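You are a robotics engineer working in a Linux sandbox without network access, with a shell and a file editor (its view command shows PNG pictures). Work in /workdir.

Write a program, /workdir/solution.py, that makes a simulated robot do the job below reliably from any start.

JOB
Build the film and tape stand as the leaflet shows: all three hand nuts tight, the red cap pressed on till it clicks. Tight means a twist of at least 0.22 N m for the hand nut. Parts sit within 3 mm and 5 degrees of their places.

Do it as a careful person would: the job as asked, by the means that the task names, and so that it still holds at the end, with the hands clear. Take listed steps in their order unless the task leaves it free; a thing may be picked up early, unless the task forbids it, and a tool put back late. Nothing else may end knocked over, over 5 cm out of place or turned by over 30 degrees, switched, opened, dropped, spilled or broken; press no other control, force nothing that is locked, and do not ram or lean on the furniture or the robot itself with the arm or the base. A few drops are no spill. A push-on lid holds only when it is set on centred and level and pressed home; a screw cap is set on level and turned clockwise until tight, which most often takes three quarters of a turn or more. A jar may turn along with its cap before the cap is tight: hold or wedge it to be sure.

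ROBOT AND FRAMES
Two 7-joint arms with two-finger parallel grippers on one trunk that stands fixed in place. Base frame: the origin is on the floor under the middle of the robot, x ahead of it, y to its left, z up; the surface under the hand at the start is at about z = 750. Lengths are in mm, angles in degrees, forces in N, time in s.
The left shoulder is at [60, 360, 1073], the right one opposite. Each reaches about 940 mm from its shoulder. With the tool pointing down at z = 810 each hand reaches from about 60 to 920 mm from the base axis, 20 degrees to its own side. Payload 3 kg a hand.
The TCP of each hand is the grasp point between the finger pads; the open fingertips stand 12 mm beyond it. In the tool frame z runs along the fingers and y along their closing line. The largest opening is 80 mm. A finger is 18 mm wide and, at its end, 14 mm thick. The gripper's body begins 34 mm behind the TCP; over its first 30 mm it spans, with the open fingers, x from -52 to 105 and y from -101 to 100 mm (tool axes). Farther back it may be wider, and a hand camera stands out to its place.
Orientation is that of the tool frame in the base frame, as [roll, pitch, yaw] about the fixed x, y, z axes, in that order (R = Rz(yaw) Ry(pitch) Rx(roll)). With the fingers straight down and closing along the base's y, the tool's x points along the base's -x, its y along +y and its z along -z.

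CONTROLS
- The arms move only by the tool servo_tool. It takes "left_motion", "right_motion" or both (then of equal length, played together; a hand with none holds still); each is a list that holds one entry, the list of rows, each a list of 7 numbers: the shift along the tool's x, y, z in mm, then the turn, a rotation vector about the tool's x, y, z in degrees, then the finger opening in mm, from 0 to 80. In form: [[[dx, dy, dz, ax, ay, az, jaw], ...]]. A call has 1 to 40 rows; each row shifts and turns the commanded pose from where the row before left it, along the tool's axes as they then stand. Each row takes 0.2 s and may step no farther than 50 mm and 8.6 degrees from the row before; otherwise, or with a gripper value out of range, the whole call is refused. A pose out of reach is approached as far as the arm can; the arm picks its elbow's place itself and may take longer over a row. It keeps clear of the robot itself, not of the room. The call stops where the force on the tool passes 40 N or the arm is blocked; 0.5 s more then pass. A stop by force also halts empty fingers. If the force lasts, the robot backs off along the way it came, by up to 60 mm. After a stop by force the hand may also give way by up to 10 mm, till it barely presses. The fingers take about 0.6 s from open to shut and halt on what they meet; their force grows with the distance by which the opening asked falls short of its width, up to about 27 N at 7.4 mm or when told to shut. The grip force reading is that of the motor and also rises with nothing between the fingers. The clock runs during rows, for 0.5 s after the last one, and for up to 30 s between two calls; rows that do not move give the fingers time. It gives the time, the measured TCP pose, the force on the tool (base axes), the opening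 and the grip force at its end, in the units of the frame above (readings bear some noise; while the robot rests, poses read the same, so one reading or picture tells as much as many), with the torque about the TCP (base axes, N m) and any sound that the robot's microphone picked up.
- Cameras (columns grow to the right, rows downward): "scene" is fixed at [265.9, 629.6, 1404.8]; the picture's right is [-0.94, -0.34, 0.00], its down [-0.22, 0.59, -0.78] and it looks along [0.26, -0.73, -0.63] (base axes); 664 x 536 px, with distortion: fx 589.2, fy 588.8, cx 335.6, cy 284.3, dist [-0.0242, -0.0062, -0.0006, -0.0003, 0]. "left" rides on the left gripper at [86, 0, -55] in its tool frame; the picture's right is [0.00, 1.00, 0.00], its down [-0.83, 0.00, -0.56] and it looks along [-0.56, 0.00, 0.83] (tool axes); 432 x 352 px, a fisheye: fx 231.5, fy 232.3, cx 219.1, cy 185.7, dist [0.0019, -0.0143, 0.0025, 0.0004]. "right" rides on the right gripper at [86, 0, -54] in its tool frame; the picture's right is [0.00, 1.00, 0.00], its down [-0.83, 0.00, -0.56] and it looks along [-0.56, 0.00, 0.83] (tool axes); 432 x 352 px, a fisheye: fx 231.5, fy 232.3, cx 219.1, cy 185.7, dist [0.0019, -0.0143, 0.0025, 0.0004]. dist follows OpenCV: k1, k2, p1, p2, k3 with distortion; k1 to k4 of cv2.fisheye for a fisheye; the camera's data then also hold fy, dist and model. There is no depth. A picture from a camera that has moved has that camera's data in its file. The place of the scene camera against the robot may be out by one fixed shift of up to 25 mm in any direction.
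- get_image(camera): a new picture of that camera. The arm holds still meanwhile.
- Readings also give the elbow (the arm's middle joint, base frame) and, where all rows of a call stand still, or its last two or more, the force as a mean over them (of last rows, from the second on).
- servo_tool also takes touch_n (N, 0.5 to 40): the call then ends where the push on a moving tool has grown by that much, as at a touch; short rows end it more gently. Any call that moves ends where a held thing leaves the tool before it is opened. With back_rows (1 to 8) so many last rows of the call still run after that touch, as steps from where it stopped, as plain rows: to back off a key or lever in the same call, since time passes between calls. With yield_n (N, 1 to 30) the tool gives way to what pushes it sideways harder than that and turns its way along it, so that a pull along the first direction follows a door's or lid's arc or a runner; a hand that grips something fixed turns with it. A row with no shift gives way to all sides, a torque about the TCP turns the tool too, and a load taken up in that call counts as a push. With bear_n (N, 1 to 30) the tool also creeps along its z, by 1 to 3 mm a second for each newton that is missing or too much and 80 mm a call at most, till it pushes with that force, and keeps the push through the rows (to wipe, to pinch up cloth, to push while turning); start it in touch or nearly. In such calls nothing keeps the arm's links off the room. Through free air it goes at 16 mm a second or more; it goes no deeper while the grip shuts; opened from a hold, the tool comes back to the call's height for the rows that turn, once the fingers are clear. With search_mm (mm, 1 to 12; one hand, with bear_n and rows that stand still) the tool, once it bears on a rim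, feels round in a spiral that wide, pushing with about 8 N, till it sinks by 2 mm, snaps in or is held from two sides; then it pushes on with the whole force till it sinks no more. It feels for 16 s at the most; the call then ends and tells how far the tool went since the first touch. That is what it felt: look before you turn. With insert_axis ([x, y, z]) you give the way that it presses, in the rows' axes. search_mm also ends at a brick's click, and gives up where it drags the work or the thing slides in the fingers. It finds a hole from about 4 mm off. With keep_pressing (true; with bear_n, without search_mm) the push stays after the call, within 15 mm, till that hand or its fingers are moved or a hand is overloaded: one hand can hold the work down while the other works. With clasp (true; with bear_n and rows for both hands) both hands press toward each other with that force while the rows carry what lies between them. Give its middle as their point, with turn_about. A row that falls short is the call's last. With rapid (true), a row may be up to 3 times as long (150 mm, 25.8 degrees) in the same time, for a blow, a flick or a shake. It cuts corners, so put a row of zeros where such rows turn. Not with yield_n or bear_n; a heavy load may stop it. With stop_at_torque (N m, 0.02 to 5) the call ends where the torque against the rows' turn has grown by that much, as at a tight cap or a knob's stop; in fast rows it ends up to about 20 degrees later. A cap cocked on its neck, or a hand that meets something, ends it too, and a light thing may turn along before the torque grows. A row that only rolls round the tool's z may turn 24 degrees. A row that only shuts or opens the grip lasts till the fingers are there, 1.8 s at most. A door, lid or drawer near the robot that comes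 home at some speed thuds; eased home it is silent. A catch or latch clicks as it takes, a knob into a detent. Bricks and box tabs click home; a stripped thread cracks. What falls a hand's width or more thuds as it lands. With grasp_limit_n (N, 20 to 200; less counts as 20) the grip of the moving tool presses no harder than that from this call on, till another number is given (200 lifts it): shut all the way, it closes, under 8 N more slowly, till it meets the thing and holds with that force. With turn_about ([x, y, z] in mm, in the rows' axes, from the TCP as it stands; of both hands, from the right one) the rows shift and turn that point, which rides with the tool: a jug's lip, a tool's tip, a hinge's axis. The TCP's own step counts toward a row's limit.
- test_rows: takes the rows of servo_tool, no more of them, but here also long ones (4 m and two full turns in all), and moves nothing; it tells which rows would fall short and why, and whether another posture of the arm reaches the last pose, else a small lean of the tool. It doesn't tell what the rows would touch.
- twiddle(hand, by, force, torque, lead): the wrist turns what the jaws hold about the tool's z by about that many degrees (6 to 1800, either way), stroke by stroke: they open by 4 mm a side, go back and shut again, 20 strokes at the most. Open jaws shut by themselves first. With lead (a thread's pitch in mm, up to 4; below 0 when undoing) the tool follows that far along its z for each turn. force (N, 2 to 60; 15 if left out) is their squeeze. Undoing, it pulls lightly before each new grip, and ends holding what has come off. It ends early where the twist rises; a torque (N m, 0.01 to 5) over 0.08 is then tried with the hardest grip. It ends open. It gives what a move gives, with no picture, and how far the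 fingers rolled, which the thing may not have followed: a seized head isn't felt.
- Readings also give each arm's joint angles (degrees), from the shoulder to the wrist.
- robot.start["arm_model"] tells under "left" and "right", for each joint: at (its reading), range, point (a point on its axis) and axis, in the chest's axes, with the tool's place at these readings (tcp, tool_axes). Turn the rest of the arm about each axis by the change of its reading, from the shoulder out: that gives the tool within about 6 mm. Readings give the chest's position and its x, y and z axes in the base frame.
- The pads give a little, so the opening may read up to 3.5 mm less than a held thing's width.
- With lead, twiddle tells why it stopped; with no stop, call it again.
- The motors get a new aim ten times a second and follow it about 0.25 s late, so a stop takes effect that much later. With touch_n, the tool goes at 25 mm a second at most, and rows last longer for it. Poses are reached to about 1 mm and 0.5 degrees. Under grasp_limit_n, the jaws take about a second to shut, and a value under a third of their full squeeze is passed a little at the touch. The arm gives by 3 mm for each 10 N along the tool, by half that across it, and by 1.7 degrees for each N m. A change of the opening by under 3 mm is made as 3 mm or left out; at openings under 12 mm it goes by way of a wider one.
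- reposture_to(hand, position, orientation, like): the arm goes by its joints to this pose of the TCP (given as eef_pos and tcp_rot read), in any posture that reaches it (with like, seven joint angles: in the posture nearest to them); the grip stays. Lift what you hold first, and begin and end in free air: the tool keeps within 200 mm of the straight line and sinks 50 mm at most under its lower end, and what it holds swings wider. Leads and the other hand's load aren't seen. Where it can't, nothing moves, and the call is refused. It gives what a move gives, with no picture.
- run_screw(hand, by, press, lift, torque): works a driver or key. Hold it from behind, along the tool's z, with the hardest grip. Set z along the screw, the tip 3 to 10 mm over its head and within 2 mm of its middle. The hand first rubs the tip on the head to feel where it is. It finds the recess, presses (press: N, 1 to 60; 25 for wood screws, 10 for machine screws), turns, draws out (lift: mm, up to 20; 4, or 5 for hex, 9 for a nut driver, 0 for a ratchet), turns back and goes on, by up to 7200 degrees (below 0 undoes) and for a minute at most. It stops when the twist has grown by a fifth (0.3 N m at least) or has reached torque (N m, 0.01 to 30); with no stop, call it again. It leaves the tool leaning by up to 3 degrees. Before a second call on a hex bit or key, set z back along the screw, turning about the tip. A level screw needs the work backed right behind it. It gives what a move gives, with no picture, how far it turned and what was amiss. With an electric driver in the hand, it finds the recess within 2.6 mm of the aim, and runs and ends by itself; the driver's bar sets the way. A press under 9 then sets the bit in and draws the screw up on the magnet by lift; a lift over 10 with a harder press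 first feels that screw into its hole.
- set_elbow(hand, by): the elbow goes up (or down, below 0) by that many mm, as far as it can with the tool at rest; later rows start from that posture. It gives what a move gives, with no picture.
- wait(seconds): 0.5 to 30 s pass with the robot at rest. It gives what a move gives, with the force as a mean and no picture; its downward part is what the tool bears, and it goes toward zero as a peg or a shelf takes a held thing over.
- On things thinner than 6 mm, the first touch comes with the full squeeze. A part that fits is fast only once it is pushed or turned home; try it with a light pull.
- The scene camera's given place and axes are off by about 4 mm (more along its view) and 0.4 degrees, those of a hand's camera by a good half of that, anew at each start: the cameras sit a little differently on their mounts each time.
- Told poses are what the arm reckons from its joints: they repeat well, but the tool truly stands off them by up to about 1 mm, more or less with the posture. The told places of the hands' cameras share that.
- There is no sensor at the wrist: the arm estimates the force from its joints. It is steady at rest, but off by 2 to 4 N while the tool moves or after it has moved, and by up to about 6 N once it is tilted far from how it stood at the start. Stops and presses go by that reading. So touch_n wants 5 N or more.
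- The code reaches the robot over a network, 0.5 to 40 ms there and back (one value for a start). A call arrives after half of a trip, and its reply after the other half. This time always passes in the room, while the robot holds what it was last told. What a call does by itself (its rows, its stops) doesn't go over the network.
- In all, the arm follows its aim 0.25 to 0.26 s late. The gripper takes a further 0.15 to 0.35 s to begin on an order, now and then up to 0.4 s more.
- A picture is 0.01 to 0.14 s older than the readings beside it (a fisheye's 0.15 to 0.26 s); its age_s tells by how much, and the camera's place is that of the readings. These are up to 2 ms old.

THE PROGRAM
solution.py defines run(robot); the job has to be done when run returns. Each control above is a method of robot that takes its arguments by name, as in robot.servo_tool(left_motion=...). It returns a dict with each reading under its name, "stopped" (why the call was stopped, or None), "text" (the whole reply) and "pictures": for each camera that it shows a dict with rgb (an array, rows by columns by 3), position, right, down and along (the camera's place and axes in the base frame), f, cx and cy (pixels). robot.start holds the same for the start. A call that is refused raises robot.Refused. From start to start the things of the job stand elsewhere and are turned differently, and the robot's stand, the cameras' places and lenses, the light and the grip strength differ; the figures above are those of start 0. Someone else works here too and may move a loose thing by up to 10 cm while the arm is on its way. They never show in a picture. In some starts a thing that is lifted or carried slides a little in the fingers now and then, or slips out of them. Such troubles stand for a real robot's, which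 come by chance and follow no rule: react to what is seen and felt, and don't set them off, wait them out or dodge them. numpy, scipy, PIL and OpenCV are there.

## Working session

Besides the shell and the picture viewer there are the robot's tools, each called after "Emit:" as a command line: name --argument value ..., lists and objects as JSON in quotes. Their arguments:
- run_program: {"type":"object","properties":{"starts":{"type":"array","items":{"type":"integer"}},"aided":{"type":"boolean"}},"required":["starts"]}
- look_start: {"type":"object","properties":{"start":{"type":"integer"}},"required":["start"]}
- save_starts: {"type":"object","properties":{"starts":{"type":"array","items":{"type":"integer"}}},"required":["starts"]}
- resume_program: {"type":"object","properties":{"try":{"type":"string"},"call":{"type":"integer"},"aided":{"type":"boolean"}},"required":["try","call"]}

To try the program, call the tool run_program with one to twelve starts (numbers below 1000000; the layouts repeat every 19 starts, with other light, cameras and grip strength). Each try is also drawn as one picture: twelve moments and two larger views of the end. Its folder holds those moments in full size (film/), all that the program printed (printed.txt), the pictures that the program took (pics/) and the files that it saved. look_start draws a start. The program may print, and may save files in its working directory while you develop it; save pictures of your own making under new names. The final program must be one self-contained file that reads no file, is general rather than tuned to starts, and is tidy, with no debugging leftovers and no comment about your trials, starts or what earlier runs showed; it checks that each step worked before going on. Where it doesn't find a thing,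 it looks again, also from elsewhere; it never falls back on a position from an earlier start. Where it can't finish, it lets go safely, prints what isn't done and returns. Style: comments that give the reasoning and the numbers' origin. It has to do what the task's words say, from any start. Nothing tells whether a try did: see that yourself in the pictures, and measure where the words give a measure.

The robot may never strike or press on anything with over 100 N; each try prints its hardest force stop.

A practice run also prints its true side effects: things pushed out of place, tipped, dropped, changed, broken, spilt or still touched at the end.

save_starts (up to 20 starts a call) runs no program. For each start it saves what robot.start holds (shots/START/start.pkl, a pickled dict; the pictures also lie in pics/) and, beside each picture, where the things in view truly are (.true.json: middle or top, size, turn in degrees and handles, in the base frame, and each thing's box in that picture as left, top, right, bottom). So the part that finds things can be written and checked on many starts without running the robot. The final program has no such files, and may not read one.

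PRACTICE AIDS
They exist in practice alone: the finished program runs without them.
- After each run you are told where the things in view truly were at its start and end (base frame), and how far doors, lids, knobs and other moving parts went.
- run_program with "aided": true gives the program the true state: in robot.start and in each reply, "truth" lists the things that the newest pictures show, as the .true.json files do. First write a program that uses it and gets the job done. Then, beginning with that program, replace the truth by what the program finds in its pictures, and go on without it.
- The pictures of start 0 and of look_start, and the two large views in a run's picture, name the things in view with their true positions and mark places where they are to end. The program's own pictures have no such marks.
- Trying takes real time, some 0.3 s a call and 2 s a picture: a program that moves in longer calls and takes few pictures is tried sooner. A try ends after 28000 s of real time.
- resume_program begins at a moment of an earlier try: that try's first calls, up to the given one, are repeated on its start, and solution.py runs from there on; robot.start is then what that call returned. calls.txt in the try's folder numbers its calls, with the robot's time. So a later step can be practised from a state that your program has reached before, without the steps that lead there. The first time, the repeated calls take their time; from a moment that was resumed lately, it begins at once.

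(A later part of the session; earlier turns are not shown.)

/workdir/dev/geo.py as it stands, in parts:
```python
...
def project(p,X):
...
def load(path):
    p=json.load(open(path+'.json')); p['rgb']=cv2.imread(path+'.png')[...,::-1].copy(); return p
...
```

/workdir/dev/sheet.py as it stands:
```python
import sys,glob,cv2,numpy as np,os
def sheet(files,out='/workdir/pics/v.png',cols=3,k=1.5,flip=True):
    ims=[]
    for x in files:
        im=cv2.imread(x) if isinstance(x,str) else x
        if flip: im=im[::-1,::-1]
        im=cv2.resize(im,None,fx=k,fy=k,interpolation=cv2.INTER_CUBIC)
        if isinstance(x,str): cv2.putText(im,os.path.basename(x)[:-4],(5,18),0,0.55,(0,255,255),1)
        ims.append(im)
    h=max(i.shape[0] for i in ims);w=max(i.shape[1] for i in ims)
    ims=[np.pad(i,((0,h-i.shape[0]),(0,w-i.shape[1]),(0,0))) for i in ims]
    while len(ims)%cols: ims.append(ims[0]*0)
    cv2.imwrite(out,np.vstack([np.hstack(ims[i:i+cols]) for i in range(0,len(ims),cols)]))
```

Emit:
run_program --starts '[19,21,22,24,26,27,32,37]' --aided true

```text
start 19: the program ran to its end; ended at 103 s after 92 calls; force stops 0; side effects: none; picture: runs/013_start19/film.png
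truly, at the start (base frame, mm): tape hub middle [494.0, 114.0, 782.0], turned 17.0 degrees; clear tape roll middle [643.0, 255.0, 780.0], turned -136.0 degrees; cover disc middle [513.0, -385.0, 765.0], turned -90.0 degrees; tape hub middle [468.0, 262.0, 782.0], turned 77.0 degrees; red tape roll middle [668.0, 96.0, 780.0], turned -90.0 degrees; cover disc middle [513.0, -509.0, 765.0], turned -90.0 degrees; brake pad middle [825.0, -410.0, 754.0], turned 130.0 degrees; film seat middle [809.0, -505.0, 760.0], turned 152.0 degrees; black film roll middle [665.0, -583.0, 804.0], turned -39.0 degrees; film cone middle [623.0, -358.0, 772.0], turned -90.0 degrees; brass spacer middle [696.0, -146.0, 763.0], turned 25.0 degrees; film guide middle [713.0, -440.0, 806.0], turned -90.0 degrees; pin cap middle [644.0, -158.0, 764.0], turned -131.0 degrees; hand nut middle [633.0, 5.0, 764.0], turned -90.0 degrees; hand nut middle [661.0, -236.0, 764.0], turned 102.0 degrees; hand nut middle [706.0, -50.0, 764.0], turned 162.0 degrees
truly, at the end (base frame, mm): tape hub middle [494.0, 114.0, 782.0], turned 17.0 degrees; clear tape roll middle [643.0, 255.0, 780.0], turned -136.0 degrees; cover disc middle [513.0, -385.0, 765.0], turned -90.0 degrees; tape hub middle [468.0, 262.0, 782.0], turned 77.0 degrees; red tape roll middle [668.0, 96.0, 780.0], turned -90.0 degrees; cover disc middle [513.0, -509.0, 765.0], turned -90.0 degrees; brake pad middle [825.0, -410.0, 754.0], turned 130.0 degrees; film seat middle [809.0, -505.0, 760.0], turned 152.0 degrees; black film roll middle [665.0, -583.0, 804.0], turned -39.0 degrees; film cone middle [623.0, -358.0, 772.0], turned -90.0 degrees; brass spacer middle [696.0, -146.0, 763.0], turned 25.0 degrees; film guide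 middle [713.0, -440.0, 806.0], turned -90.0 degrees; pin cap middle [644.0, -158.0, 764.0], turned -131.0 degrees; hand nut middle [633.0, 5.0, 764.0], turned -90.0 degrees; hand nut middle [661.0, -236.0, 764.0], turned 102.0 degrees; hand nut middle [706.0, -50.0, 764.0], turned 162.0 degrees

start 21: the program ran to its end; ended at 94 s after 82 calls; force stops 0; side effects: none; picture: runs/013_start21/film.png
truly, at the start (base frame, mm): tape hub middle [584.0, 320.0, 782.0], turned 12.0 degrees; clear tape roll middle [768.0, 378.0, 780.0], turned -90.0 degrees; cover disc middle [522.0, -226.0, 763.0], turned -3.0 degrees; tape hub middle [569.0, 456.0, 781.0], turned 26.0 degrees; red tape roll middle [768.0, 246.0, 780.0], turned -90.0 degrees; cover disc middle [613.0, -359.0, 765.0], turned -90.0 degrees; brake pad middle [851.0, -372.0, 759.0], turned 91.0 degrees; film seat middle [733.0, -295.0, 766.0], turned -90.0 degrees; black film roll middle [739.0, -398.0, 806.0], turned 172.0 degrees; film cone middle [723.0, -208.0, 772.0], turned -90.0 degrees; brass spacer middle [769.0, -137.0, 763.0], turned 44.0 degrees; film guide middle [813.0, -290.0, 806.0], turned -90.0 degrees; pin cap middle [791.0, -87.0, 764.0], turned -161.0 degrees; hand nut middle [802.0, 37.0, 764.0], turned -159.0 degrees; hand nut middle [765.0, -39.0, 764.0], turned -134.0 degrees; hand nut middle [797.0, 120.0, 764.0], turned 15.0 degrees
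truly, at the end (base frame, mm): tape hub middle [584.0, 320.0, 782.0], turned 12.0 degrees; clear tape roll middle [768.0, 378.0, 780.0], turned -90.0 degrees; cover disc middle [522.0, -226.0, 763.0], turned -3.0 degrees; tape hub middle [569.0, 456.0, 781.0], turned 26.0 degrees; red tape roll middle [768.0, 246.0, 780.0], turned -90.0 degrees; cover disc middle [613.0, -359.0, 765.0], turned -90.0 degrees; brake pad middle [851.0, -372.0, 759.0], turned 91.0 degrees; film seat middle [733.0, -295.0, 766.0], turned -90.0 degrees; black film roll middle [739.0, -398.0, 806.0], turned 172.0 degrees; film cone middle [723.0, -208.0, 772.0], turned -90.0 degrees; brass spacer middle [769.0, -137.0, 763.0], turned 44.0 degrees; film guide middle [813.0, -290.0, 806.0], turned -90.0 degrees; pin cap middle [791.0, -87.0, 764.0], turned -161.0 degrees; hand nut middle [802.0, 37.0, 764.0], turned -159.0 degrees; hand nut middle [765.0, -39.0, 764.0], turned -134.0 degrees; hand nut middle [797.0, 120.0, 764.0], turned 15.0 degrees

start 22: the program ran to its end; ended at 94 s after 85 calls; force stops 0; side effects: none; picture: runs/013_start22/film.png
truly, at the start (base frame, mm): tape hub middle [573.0, 150.0, 782.0], turned -90.0 degrees; clear tape roll middle [806.0, 303.0, 779.0], turned -5.0 degrees; cover disc middle [563.0, -335.0, 765.0], turned -90.0 degrees; tape hub middle [535.0, 324.0, 782.0], turned -49.0 degrees; red tape roll middle [713.0, 162.0, 780.0], turned 159.0 degrees; cover disc middle [563.0, -459.0, 765.0], turned -90.0 degrees; brake pad middle [872.0, -444.0, 754.0], turned -107.0 degrees; film seat middle [686.0, -429.0, 766.0], turned 170.0 degrees; black film roll middle [706.0, -517.0, 806.0], turned 15.0 degrees;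 film cone middle [684.0, -303.0, 772.0], turned -173.0 degrees; brass spacer middle [692.0, -154.0, 763.0], turned -29.0 degrees; film guide middle [763.0, -390.0, 806.0], turned -90.0 degrees; pin cap middle [756.0, 0.0, 764.0], turned -162.0 degrees; hand nut middle [686.0, -18.0, 764.0], turned 45.0 degrees; hand nut middle [674.0, 45.0, 764.0], turned 179.0 degrees; hand nut middle [724.0, -101.0, 764.0], turned 28.0 degrees
truly, at the end (base frame, mm): tape hub middle [573.0, 150.0, 782.0], turned -90.0 degrees; clear tape roll middle [806.0, 303.0, 779.0], turned -5.0 degrees; cover disc middle [563.0, -335.0, 765.0], turned -90.0 degrees; tape hub middle [535.0, 324.0, 782.0], turned -49.0 degrees; red tape roll middle [713.0, 162.0, 780.0], turned 159.0 degrees; cover disc middle [563.0, -459.0, 765.0], turned -90.0 degrees; brake pad middle [872.0, -444.0, 754.0], turned -107.0 degrees; film seat middle [686.0, -429.0, 766.0], turned 170.0 degrees; black film roll middle [706.0, -517.0, 806.0], turned 15.0 degrees; film cone middle [684.0, -303.0, 772.0], turned -173.0 degrees; brass spacer middle [692.0, -154.0, 763.0], turned -29.0 degrees; film guide middle [763.0, -390.0, 806.0], turned -90.0 degrees; pin cap middle [756.0, 0.0, 764.0], turned -162.0 degrees; hand nut middle [686.0, -18.0, 764.0], turned 45.0 degrees; hand nut middle [674.0, 45.0, 764.0], turned 179.0 degrees; hand nut middle [724.0, -101.0, 764.0], turned 28.0 degrees

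start 24: the program ran to its end; ended at 99 s after 92 calls; force stops 0; side effects: none; picture: runs/013_start24/film.png
truly, at the start (base frame, mm): tape hub middle [417.0, 121.0, 780.0], turned -47.0 degrees; clear tape roll middle [681.0, 241.0, 780.0], turned -68.0 degrees; cover disc middle [513.0, -385.0, 765.0], turned -90.0 degrees; tape hub middle [480.0, 293.0, 782.0], turned -150.0 degrees; red tape roll middle [668.0, 96.0, 780.0], turned -90.0 degrees; cover disc middle [513.0, -509.0, 765.0], turned -90.0 degrees; brake pad middle [710.0, -365.0, 760.0], turned -90.0 degrees; film seat middle [786.0, -502.0, 760.0], turned -24.0 degrees; black film roll middle [608.0, -545.0, 806.0], turned -84.0 degrees; film cone middle [623.0, -358.0, 772.0], turned -90.0 degrees; brass spacer middle [703.0, -306.0, 763.0], turned -54.0 degrees; film guide middle [713.0, -440.0, 806.0], turned -90.0 degrees; pin cap middle [709.0, -169.0, 764.0], turned 127.0 degrees; hand nut middle [690.0, -246.0, 764.0], turned -52.0 degrees; hand nut middle [709.0, -64.0, 764.0], turned -44.0 degrees; hand nut middle [680.0, 8.0, 764.0], turned -86.0 degrees
truly, at the end (base frame, mm): tape hub middle [417.0, 121.0, 780.0], turned -47.0 degrees; clear tape roll middle [681.0, 241.0, 780.0], turned -68.0 degrees; cover disc middle [513.0, -385.0, 765.0], turned -90.0 degrees; tape hub middle [480.0, 293.0, 782.0], turned -150.0 degrees; red tape roll middle [668.0, 96.0, 780.0], turned -90.0 degrees; cover disc middle [513.0, -509.0, 765.0], turned -90.0 degrees; brake pad middle [710.0, -365.0, 760.0], turned -90.0 degrees; film seat middle [786.0, -502.0, 760.0], turned -24.0 degrees; black film roll middle [608.0, -545.0, 806.0], turned -84.0 degrees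; film cone middle [623.0, -358.0, 772.0], turned -90.0 degrees; brass spacer middle [703.0, -306.0, 763.0], turned -54.0 degrees; film guide middle [713.0, -440.0, 806.0], turned -90.0 degrees; pin cap middle [709.0, -169.0, 764.0], turned 127.0 degrees; hand nut middle [690.0, -246.0, 764.0], turned -52.0 degrees; hand nut middle [709.0, -64.0, 764.0], turned -44.0 degrees; hand nut middle [680.0, 8.0, 764.0], turned -86.0 degrees

start 26: the program ran to its end; ended at 86 s after 77 calls; force stops 0; side effects: none; picture: runs/013_start26/film.png
truly, at the start (base frame, mm): tape hub middle [594.0, 304.0, 782.0], turned -25.0 degrees; clear tape roll middle [739.0, 399.0, 780.0], turned 88.0 degrees; cover disc middle [516.0, -234.0, 763.0], turned -162.0 degrees; tape hub middle [586.0, 439.0, 782.0], turned -115.0 degrees; red tape roll middle [768.0, 246.0, 780.0], turned -90.0 degrees; cover disc middle [611.0, -384.0, 765.0], turned 71.0 degrees; brake pad middle [901.0, -259.0, 754.0], turned 94.0 degrees; film seat middle [844.0, -372.0, 766.0], turned 32.0 degrees; black film roll middle [725.0, -384.0, 806.0], turned 105.0 degrees; film cone middle [723.0, -208.0, 772.0], turned -90.0 degrees; brass spacer middle [760.0, -34.0, 763.0], turned -162.0 degrees; film guide middle [813.0, -290.0, 806.0], turned -90.0 degrees; pin cap middle [776.0, -105.0, 764.0], turned -127.0 degrees; hand nut middle [820.0, 61.0, 764.0], turned -26.0 degrees; hand nut middle [779.0, 139.0, 764.0], turned -90.0 degrees; hand nut middle [715.0, 2.0, 764.0], turned 87.0 degrees
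truly, at the end (base frame, mm): tape hub middle [594.0, 304.0, 782.0], turned -25.0 degrees; clear tape roll middle [739.0, 399.0, 780.0], turned 88.0 degrees; cover disc middle [516.0, -234.0, 763.0], turned -162.0 degrees; tape hub middle [586.0, 439.0, 782.0], turned -115.0 degrees; red tape roll middle [768.0, 246.0, 780.0], turned -90.0 degrees; cover disc middle [611.0, -384.0, 765.0], turned 71.0 degrees; brake pad middle [901.0, -259.0, 754.0], turned 94.0 degrees; film seat middle [844.0, -372.0, 766.0], turned 32.0 degrees; black film roll middle [725.0, -384.0, 806.0], turned 105.0 degrees; film cone middle [723.0, -208.0, 772.0], turned -90.0 degrees; brass spacer middle [760.0, -34.0, 763.0], turned -162.0 degrees; film guide middle [813.0, -290.0, 806.0], turned -90.0 degrees; pin cap middle [776.0, -105.0, 764.0], turned -127.0 degrees; hand nut middle [820.0, 61.0, 764.0], turned -26.0 degrees; hand nut middle [779.0, 139.0, 764.0], turned -90.0 degrees; hand nut middle [715.0, 2.0, 764.0], turned 87.0 degrees

start 27: the program ran to its end; ended at 98 s after 90 calls; force stops 0; side effects: none; picture: runs/013_start27/film.png
truly, at the start (base frame, mm): tape hub middle [623.0, 200.0, 782.0], turned -90.0 degrees; clear tape roll middle [732.0, 349.0, 780.0], turned -166.0 degrees; cover disc middle [613.0, -285.0, 765.0], turned -90.0 degrees; tape hub middle [526.0, 325.0, 781.0], turned -58.0 degrees; red tape roll middle [768.0, 196.0, 780.0], turned -90.0 degrees; cover disc middle [613.0, -409.0, 765.0], turned -90.0 degrees; brake pad middle [940.0, -326.0, 754.0], turned 131.0 degrees; film seat middle [733.0, -345.0, 766.0], turned -90.0 degrees; black film roll middle [752.0, -465.0, 806.0], turned 77.0 degrees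; film cone middle [723.0, -258.0, 772.0], turned -90.0 degrees; brass spacer middle [764.0, -164.0, 763.0], turned -7.0 degrees; film guide middle [813.0, -340.0, 806.0], turned -90.0 degrees; pin cap middle [714.0, 16.0, 764.0], turned -25.0 degrees; hand nut middle [757.0, 110.0, 764.0], turned 159.0 degrees; hand nut middle [766.0, -14.0, 764.0], turned -80.0 degrees; hand nut middle [820.0, -51.0, 764.0], turned -90.0 degrees
truly, at the end (base frame, mm): tape hub middle [623.0, 200.0, 782.0], turned -90.0 degrees; clear tape roll middle [732.0, 349.0, 780.0], turned -166.0 degrees; cover disc middle [613.0, -285.0, 765.0], turned -90.0 degrees; tape hub middle [526.0, 325.0, 781.0], turned -58.0 degrees; red tape roll middle [768.0, 196.0, 780.0], turned -90.0 degrees; cover disc middle [613.0, -409.0, 765.0], turned -90.0 degrees; brake pad middle [940.0, -326.0, 754.0], turned 131.0 degrees; film seat middle [733.0, -345.0, 766.0], turned -90.0 degrees; black film roll middle [752.0, -465.0, 806.0], turned 77.0 degrees; film cone middle [723.0, -258.0, 772.0], turned -90.0 degrees; brass spacer middle [764.0, -164.0, 763.0], turned -7.0 degrees; film guide middle [813.0, -340.0, 806.0], turned -90.0 degrees; pin cap middle [714.0, 16.0, 764.0], turned -25.0 degrees; hand nut middle [757.0, 110.0, 764.0], turned 159.0 degrees; hand nut middle [766.0, -14.0, 764.0], turned -80.0 degrees; hand nut middle [820.0, -51.0, 764.0], turned -90.0 degrees

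start 32: the program ran to its end; ended at 101 s after 90 calls; force stops 0; side effects: none; picture: runs/013_start32/film.png
truly, at the start (base frame, mm): tape hub middle [536.0, 172.0, 782.0], turned -40.0 degrees; clear tape roll middle [718.0, 278.0, 780.0], turned -90.0 degrees; cover disc middle [563.0, -335.0, 765.0], turned -90.0 degrees; tape hub middle [544.0, 311.0, 782.0], turned -87.0 degrees; red tape roll middle [718.0, 146.0, 780.0], turned -90.0 degrees; cover disc middle [563.0, -459.0, 765.0], turned -90.0 degrees; brake pad middle [738.0, -314.0, 760.0], turned -157.0 degrees; film seat middle [817.0, -412.0, 764.0], turned 100.0 degrees; black film roll middle [729.0, -495.0, 806.0], turned -54.0 degrees; film cone middle [697.0, -133.0, 772.0], turned 45.0 degrees; brass spacer middle [712.0, -209.0, 763.0], turned 142.0 degrees; film guide middle [763.0, -390.0, 806.0], turned -90.0 degrees; pin cap middle [700.0, -249.0, 764.0], turned -117.0 degrees; hand nut middle [751.0, -9.0, 764.0], turned -129.0 degrees; hand nut middle [726.0, 55.0, 764.0], turned 135.0 degrees; hand nut middle [698.0, -18.0, 764.0], turned -90.0 degrees
truly, at the end (base frame, mm): tape hub middle [536.0, 172.0, 782.0], turned -40.0 degrees; clear tape roll middle [718.0, 278.0, 780.0], turned -90.0 degrees; cover disc middle [563.0, -335.0, 765.0], turned -90.0 degrees; tape hub middle [544.0, 311.0, 782.0], turned -87.0 degrees; red tape roll middle [718.0, 146.0, 780.0], turned -90.0 degrees; cover disc middle [563.0, -459.0, 765.0], turned -90.0 degrees; brake pad middle [738.0, -314.0, 760.0], turned -157.0 degrees; film seat middle [817.0, -412.0, 764.0], turned 100.0 degrees; black film roll middle [729.0, -495.0, 806.0], turned -54.0 degrees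; film cone middle [697.0, -133.0, 772.0], turned 45.0 degrees; brass spacer middle [712.0, -209.0, 763.0], turned 142.0 degrees; film guide middle [763.0, -390.0, 806.0], turned -90.0 degrees; pin cap middle [700.0, -249.0, 764.0], turned -117.0 degrees; hand nut middle [751.0, -9.0, 764.0], turned -129.0 degrees; hand nut middle [726.0, 55.0, 764.0], turned 135.0 degrees; hand nut middle [698.0, -18.0, 764.0], turned -90.0 degrees

start 37: the program ran to its end; ended at 106 s after 95 calls; force stops 0; side effects: none; picture: runs/013_start37/film.png
truly, at the start (base frame, mm): tape hub middle [523.0, 200.0, 782.0], turned -90.0 degrees; clear tape roll middle [757.0, 349.0, 779.0], turned 103.0 degrees; cover disc middle [513.0, -285.0, 765.0], turned -90.0 degrees; tape hub middle [508.0, 384.0, 782.0], turned 104.0 degrees; red tape roll middle [668.0, 196.0, 780.0], turned -90.0 degrees; cover disc middle [513.0, -409.0, 765.0], turned -90.0 degrees; brake pad middle [824.0, -346.0, 754.0], turned 65.0 degrees; film seat middle [627.0, -271.0, 766.0], turned 61.0 degrees; black film roll middle [763.0, -434.0, 804.0], turned 145.0 degrees; film cone middle [708.0, -112.0, 772.0], turned -74.0 degrees; brass spacer middle [616.0, -44.0, 763.0], turned 150.0 degrees; film guide middle [713.0, -340.0, 806.0], turned -90.0 degrees; pin cap middle [722.0, -27.0, 764.0], turned 18.0 degrees; hand nut middle [675.0, -26.0, 764.0], turned -14.0 degrees; hand nut middle [662.0, 93.0, 764.0], turned -97.0 degrees; hand nut middle [637.0, -183.0, 764.0], turned -143.0 degrees
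truly, at the end (base frame, mm): tape hub middle [523.0, 200.0, 782.0], turned -90.0 degrees; clear tape roll middle [757.0, 349.0, 779.0], turned 103.0 degrees; cover disc middle [513.0, -285.0, 765.0], turned -90.0 degrees; tape hub middle [508.0, 384.0, 782.0], turned 104.0 degrees; red tape roll middle [668.0, 196.0, 780.0], turned -90.0 degrees; cover disc middle [513.0, -409.0, 765.0], turned -90.0 degrees; brake pad middle [824.0, -346.0, 754.0], turned 65.0 degrees; film seat middle [627.0, -271.0, 766.0], turned 61.0 degrees; black film roll middle [763.0, -434.0, 804.0], turned 145.0 degrees; film cone middle [708.0, -112.0, 772.0], turned -74.0 degrees; brass spacer middle [616.0, -44.0, 763.0], turned 150.0 degrees; film guide middle [713.0, -340.0, 806.0], turned -90.0 degrees; pin cap middle [722.0, -27.0, 764.0], turned 18.0 degrees; hand nut middle [675.0, -26.0, 764.0], turned -14.0 degrees; hand nut middle [662.0, 93.0, 764.0], turned -97.0 degrees; hand nut middle [637.0, -183.0, 764.0], turned -143.0 degrees
```

```bash
cd /workdir; ls runs/013_start19
python3 -c "
import sys,pickle; sys.path.insert(0,'dev')
from sheet import *
ims=[]
for s in (19,21,22,24,26,27,32,37):
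    d=pickle.load(open(f'runs/013_start{s}/data.pkl','rb'))
    v=[x for x in d['views'] if x['tag']=='survey']
    ims+=[v[i]['pic']['rgb'][::-1,::-1,::-1].copy() for i in (1,0,3,4)]
sheet(ims[:16],'pics/v.png',cols=4,k=1.1,flip=False)
sheet(ims[16:],'pics/v2.png',cols=4,k=1.1,flip=False)
"
```

```text
calls.txt
data.pkl
film
film.png
pics
printed.txt
solution.py
```

View /workdir/pics/v.png

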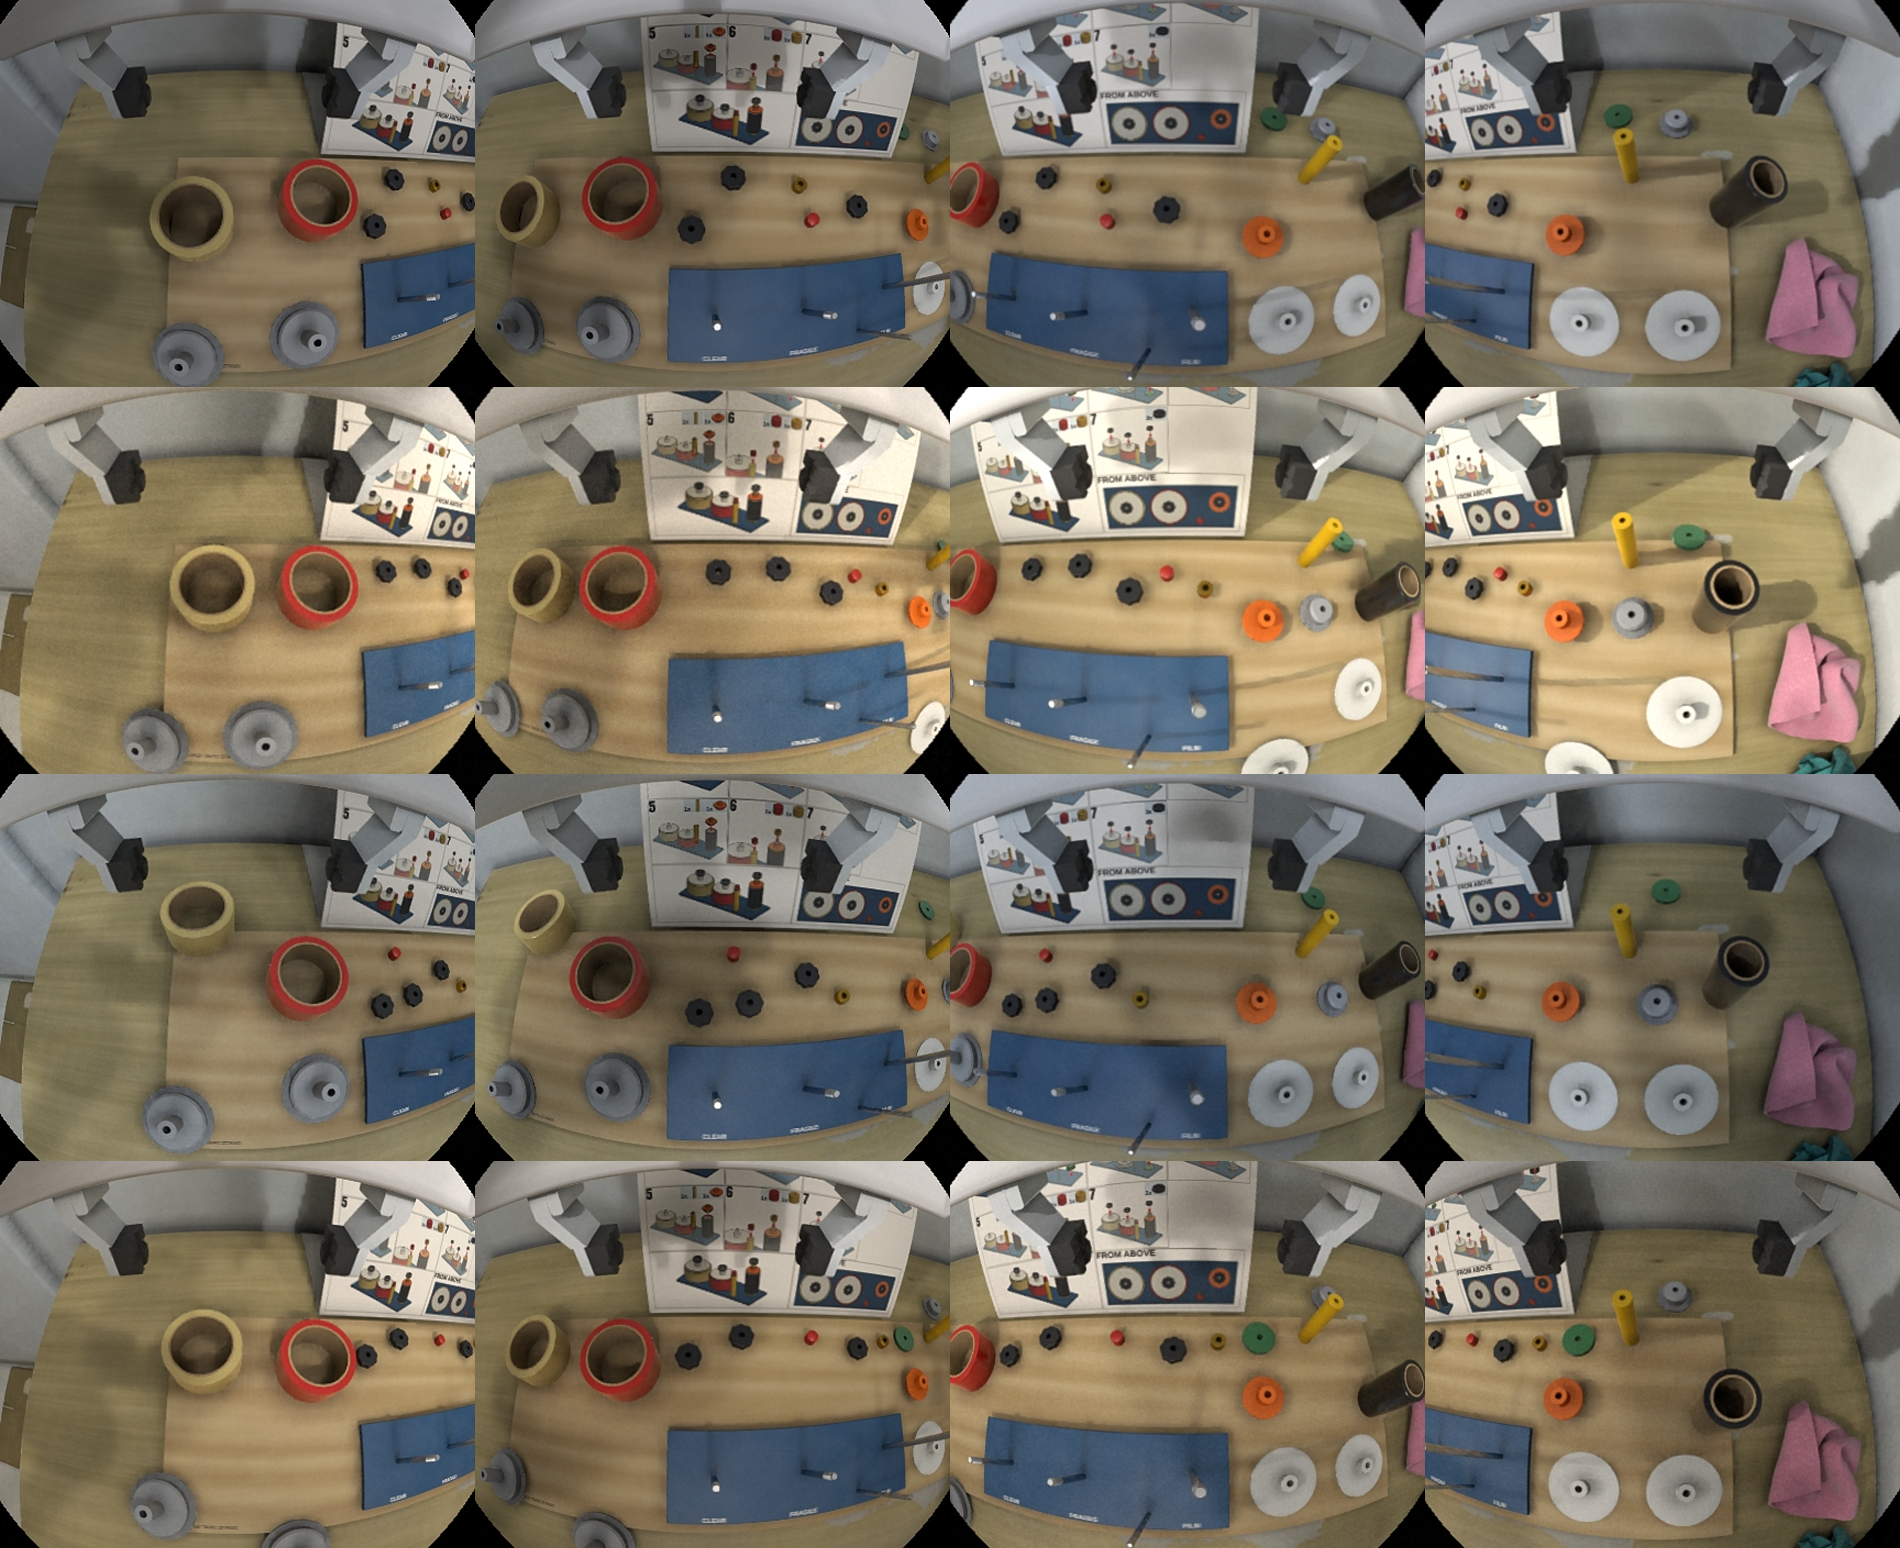

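```bash
cd /workdir; mkdir -p src; cat > dev/stats.py <<'E'
import sys,pickle; sys.path.insert(0,'/workdir/dev')
from geo import *
S=(19,21,22,24,26,27,32,37)
ring={'tape hub':(28,18),'clear tape roll':(46,48),'red tape roll':(46,48),'cover disc':(32,3),'brake pad':(15,8),'film seat':(12,21),'black film roll':(25.5,100),'film cone':(20,18),'brass spacer':(7.3,14),'film guide':(7.5,100),'pin cap':(3,17),'hand nut':(10.5,17)}
def col(p,X):
    uv=project(p,X); ok=(uv[:,0]>15)&(uv[:,0]<417)&(uv[:,1]>8)&(uv[:,1]<245)&(np.hypot(uv[:,0]-219,uv[:,1]-186)<225)
    if ok.mean()<.9: return None
    uv=uv[ok].round().astype(int); return np.median(p['rgb'][uv[:,1],uv[:,0]],0)+1.
def f(c): return np.array([np.log(c[0]/c[1]),np.log(c[1]/c[2]),np.log(c.mean())])
res={}
a=np.linspace(0,6.28,24)
for s in S:
    d=pickle.load(open(f'/workdir/runs/013_start{s}/data.pkl','rb')); b=d['b']
    for side in('left','right'):
        vs=[v for v in d['views'] if v['side']==side]
        p=vs[4]['pic']
        blue=col(p,b+np.array([[x,y,766] for x in(-20,20,40) for y in range(-140,150,20)]))
        wood=col(p,b+np.array([[x,y,756] for x in(64,68) for y in range(-140,150,20)]))
        print(s,side,'blue',f(blue).round(2),'wood',f(wood).round(2),'diff',(f(blue)-f(wood)).round(2))
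        for v in vs:
            p=v['pic']; med=np.median(p['rgb'][20:230,40:390].reshape(-1,3),0)
            for t in d['truth']:
                if t['tilt']: continue
                r,z=ring[t['name']];c=t['centre']
                k=col(p,np.c_[c[0]+r*np.cos(a),c[1]+r*np.sin(a),0*a+t['foot_top_z'][0]+z])
                if k is not None and v['tag']!='cal': res.setdefault(t['name'],[]).append(f(k)-[*f(wood)[:2],np.log(med.mean())])
            k=col(p,b+np.array([[x,y,750] for x in(-100,-80,100,150) for y in (480*(1 if side=='left' else -1),)]))
            if k is not None: res.setdefault('table',[]).append(f(k)-[*f(wood)[:2],np.log(med.mean())])
for k,v in res.items():
    v=np.array(v);print(f'{k:16s}',len(v),*[np.percentile(v[:,i],[2,20,50,80,98]).round(2) for i in range(3)])
E
python3 dev/stats.py
```

```text
19 left blue [-0.41 -0.32  4.11] wood [0.14 0.24 4.41] diff [-0.54 -0.56 -0.3 ]
19 right blue [-0.43 -0.33  4.2 ] wood [0.12 0.21 4.57] diff [-0.55 -0.55 -0.36]
21 left blue [-0.34 -0.25  4.47] wood [0.19 0.35 4.82] diff [-0.53 -0.6  -0.35]
21 right blue [-0.37 -0.26  4.26] wood [-0.17 -0.1   4.29] diff [-0.2  -0.16 -0.03]
22 left blue [-0.42 -0.31  4.07] wood [0.12 0.27 4.24] diff [-0.55 -0.58 -0.18]
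22 right blue [-0.42 -0.37  4.14] wood [0.11 0.25 4.42] diff [-0.53 -0.62 -0.28]
24 left blue [-0.37 -0.28  4.31] wood [0.15 0.28 4.62] diff [-0.52 -0.56 -0.31]
24 right blue [-0.37 -0.28  4.22] wood [0.13 0.26 4.55] diff [-0.5  -0.54 -0.33]
26 left blue [-0.35 -0.25  4.3 ] wood [0.17 0.26 4.56] diff [-0.52 -0.51 -0.26]
26 right blue [-0.39 -0.27  4.41] wood [0.1  0.13 4.55] diff [-0.49 -0.4  -0.13]
27 left blue [-0.39 -0.3   4.47] wood [0.15 0.24 4.85] diff [-0.54 -0.54 -0.37]
27 right blue [-0.41 -0.3   4.4 ] wood [0.17 0.31 4.79] diff [-0.58 -0.61 -0.4 ]
32 left blue [-0.41 -0.28  4.38] wood [0.07 0.09 4.53] diff [-0.48 -0.37 -0.16]
32 right blue [-0.34 -0.27  4.28] wood [0.16 0.22 4.54] diff [-0.51 -0.49 -0.25]
37 left blue [-0.42 -0.34  4.22] wood [-0.06 -0.06  4.3 ] diff [-0.36 -0.28 -0.08]
37 right blue [-0.47 -0.33  4.12] wood [0.11 0.26 4.49] diff [-0.59 -0.59 -0.37]
tape hub         55 [-0.18 -0.17 -0.16 -0.1   0.03] [-0.32 -0.3  -0.23 -0.1   0.02] [-0.18 -0.02  0.09  0.15  0.25]
clear tape roll  32 [-0.06 -0.05 -0.04 -0.02  0.02] [0.08 0.15 0.17 0.22 0.31] [0.01 0.13 0.2  0.28 0.33]
red tape roll    49 [0.72 0.87 0.97 1.06 1.3 ] [-0.22 -0.16 -0.13  0.02  0.17] [-0.39 -0.33 -0.28 -0.2  -0.12]
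brake pad        68 [-0.76 -0.7  -0.62 -0.48 -0.21] [-0.05  0.06  0.18  0.25  0.39] [-0.7  -0.57 -0.43 -0.27  0.06]
film cone        98 [0.46 0.55 0.6  0.71 0.91] [0.22 0.5  0.7  0.83 1.1 ] [-0.29 -0.21 -0.09  0.04  0.16]
brass spacer     112 [-0.02  0.05  0.1   0.16  0.45] [0.07 0.34 0.63 0.88 1.22] [-0.54 -0.39 -0.18  0.01  0.28]
pin cap          113 [0.08 0.66 0.96 1.09 1.31] [-0.16 -0.1  -0.02  0.13  0.28] [-0.48 -0.35 -0.22 -0.06  0.22]
hand nut         297 [-0.17 -0.15 -0.13 -0.08  0.19] [-0.33 -0.29 -0.25 -0.09  0.12] [-1.07 -0.97 -0.85 -0.74 -0.18]
table            32 [-0.08 -0.07 -0.05 -0.03  0.18] [-0.02  0.04  0.09  0.15  0.43] [-0.19 -0.15 -0.03  0.04  0.14]
cover disc       65 [-0.18 -0.16 -0.15 -0.11  0.19] [-0.28 -0.28 -0.22 -0.15  0.17] [0.26 0.33 0.42 0.46 0.62]
film guide       63 [-0.05  0.04  0.07  0.11  0.4 ] [0.31 0.7  1.03 1.21 1.56] [-0.31 -0.11  0.02  0.14  0.37]
film seat        74 [-0.2  -0.18 -0.15 -0.05  0.18] [-0.33 -0.31 -0.27  0.    0.13] [-0.09  0.06  0.13  0.25  0.37]
black film roll  26 [-0.16 -0.13 -0.09  0.01  0.25] [-0.25 -0.14 -0.06  0.09  0.26] [-1.26 -1.12 -0.92 -0.42 -0.23]
```

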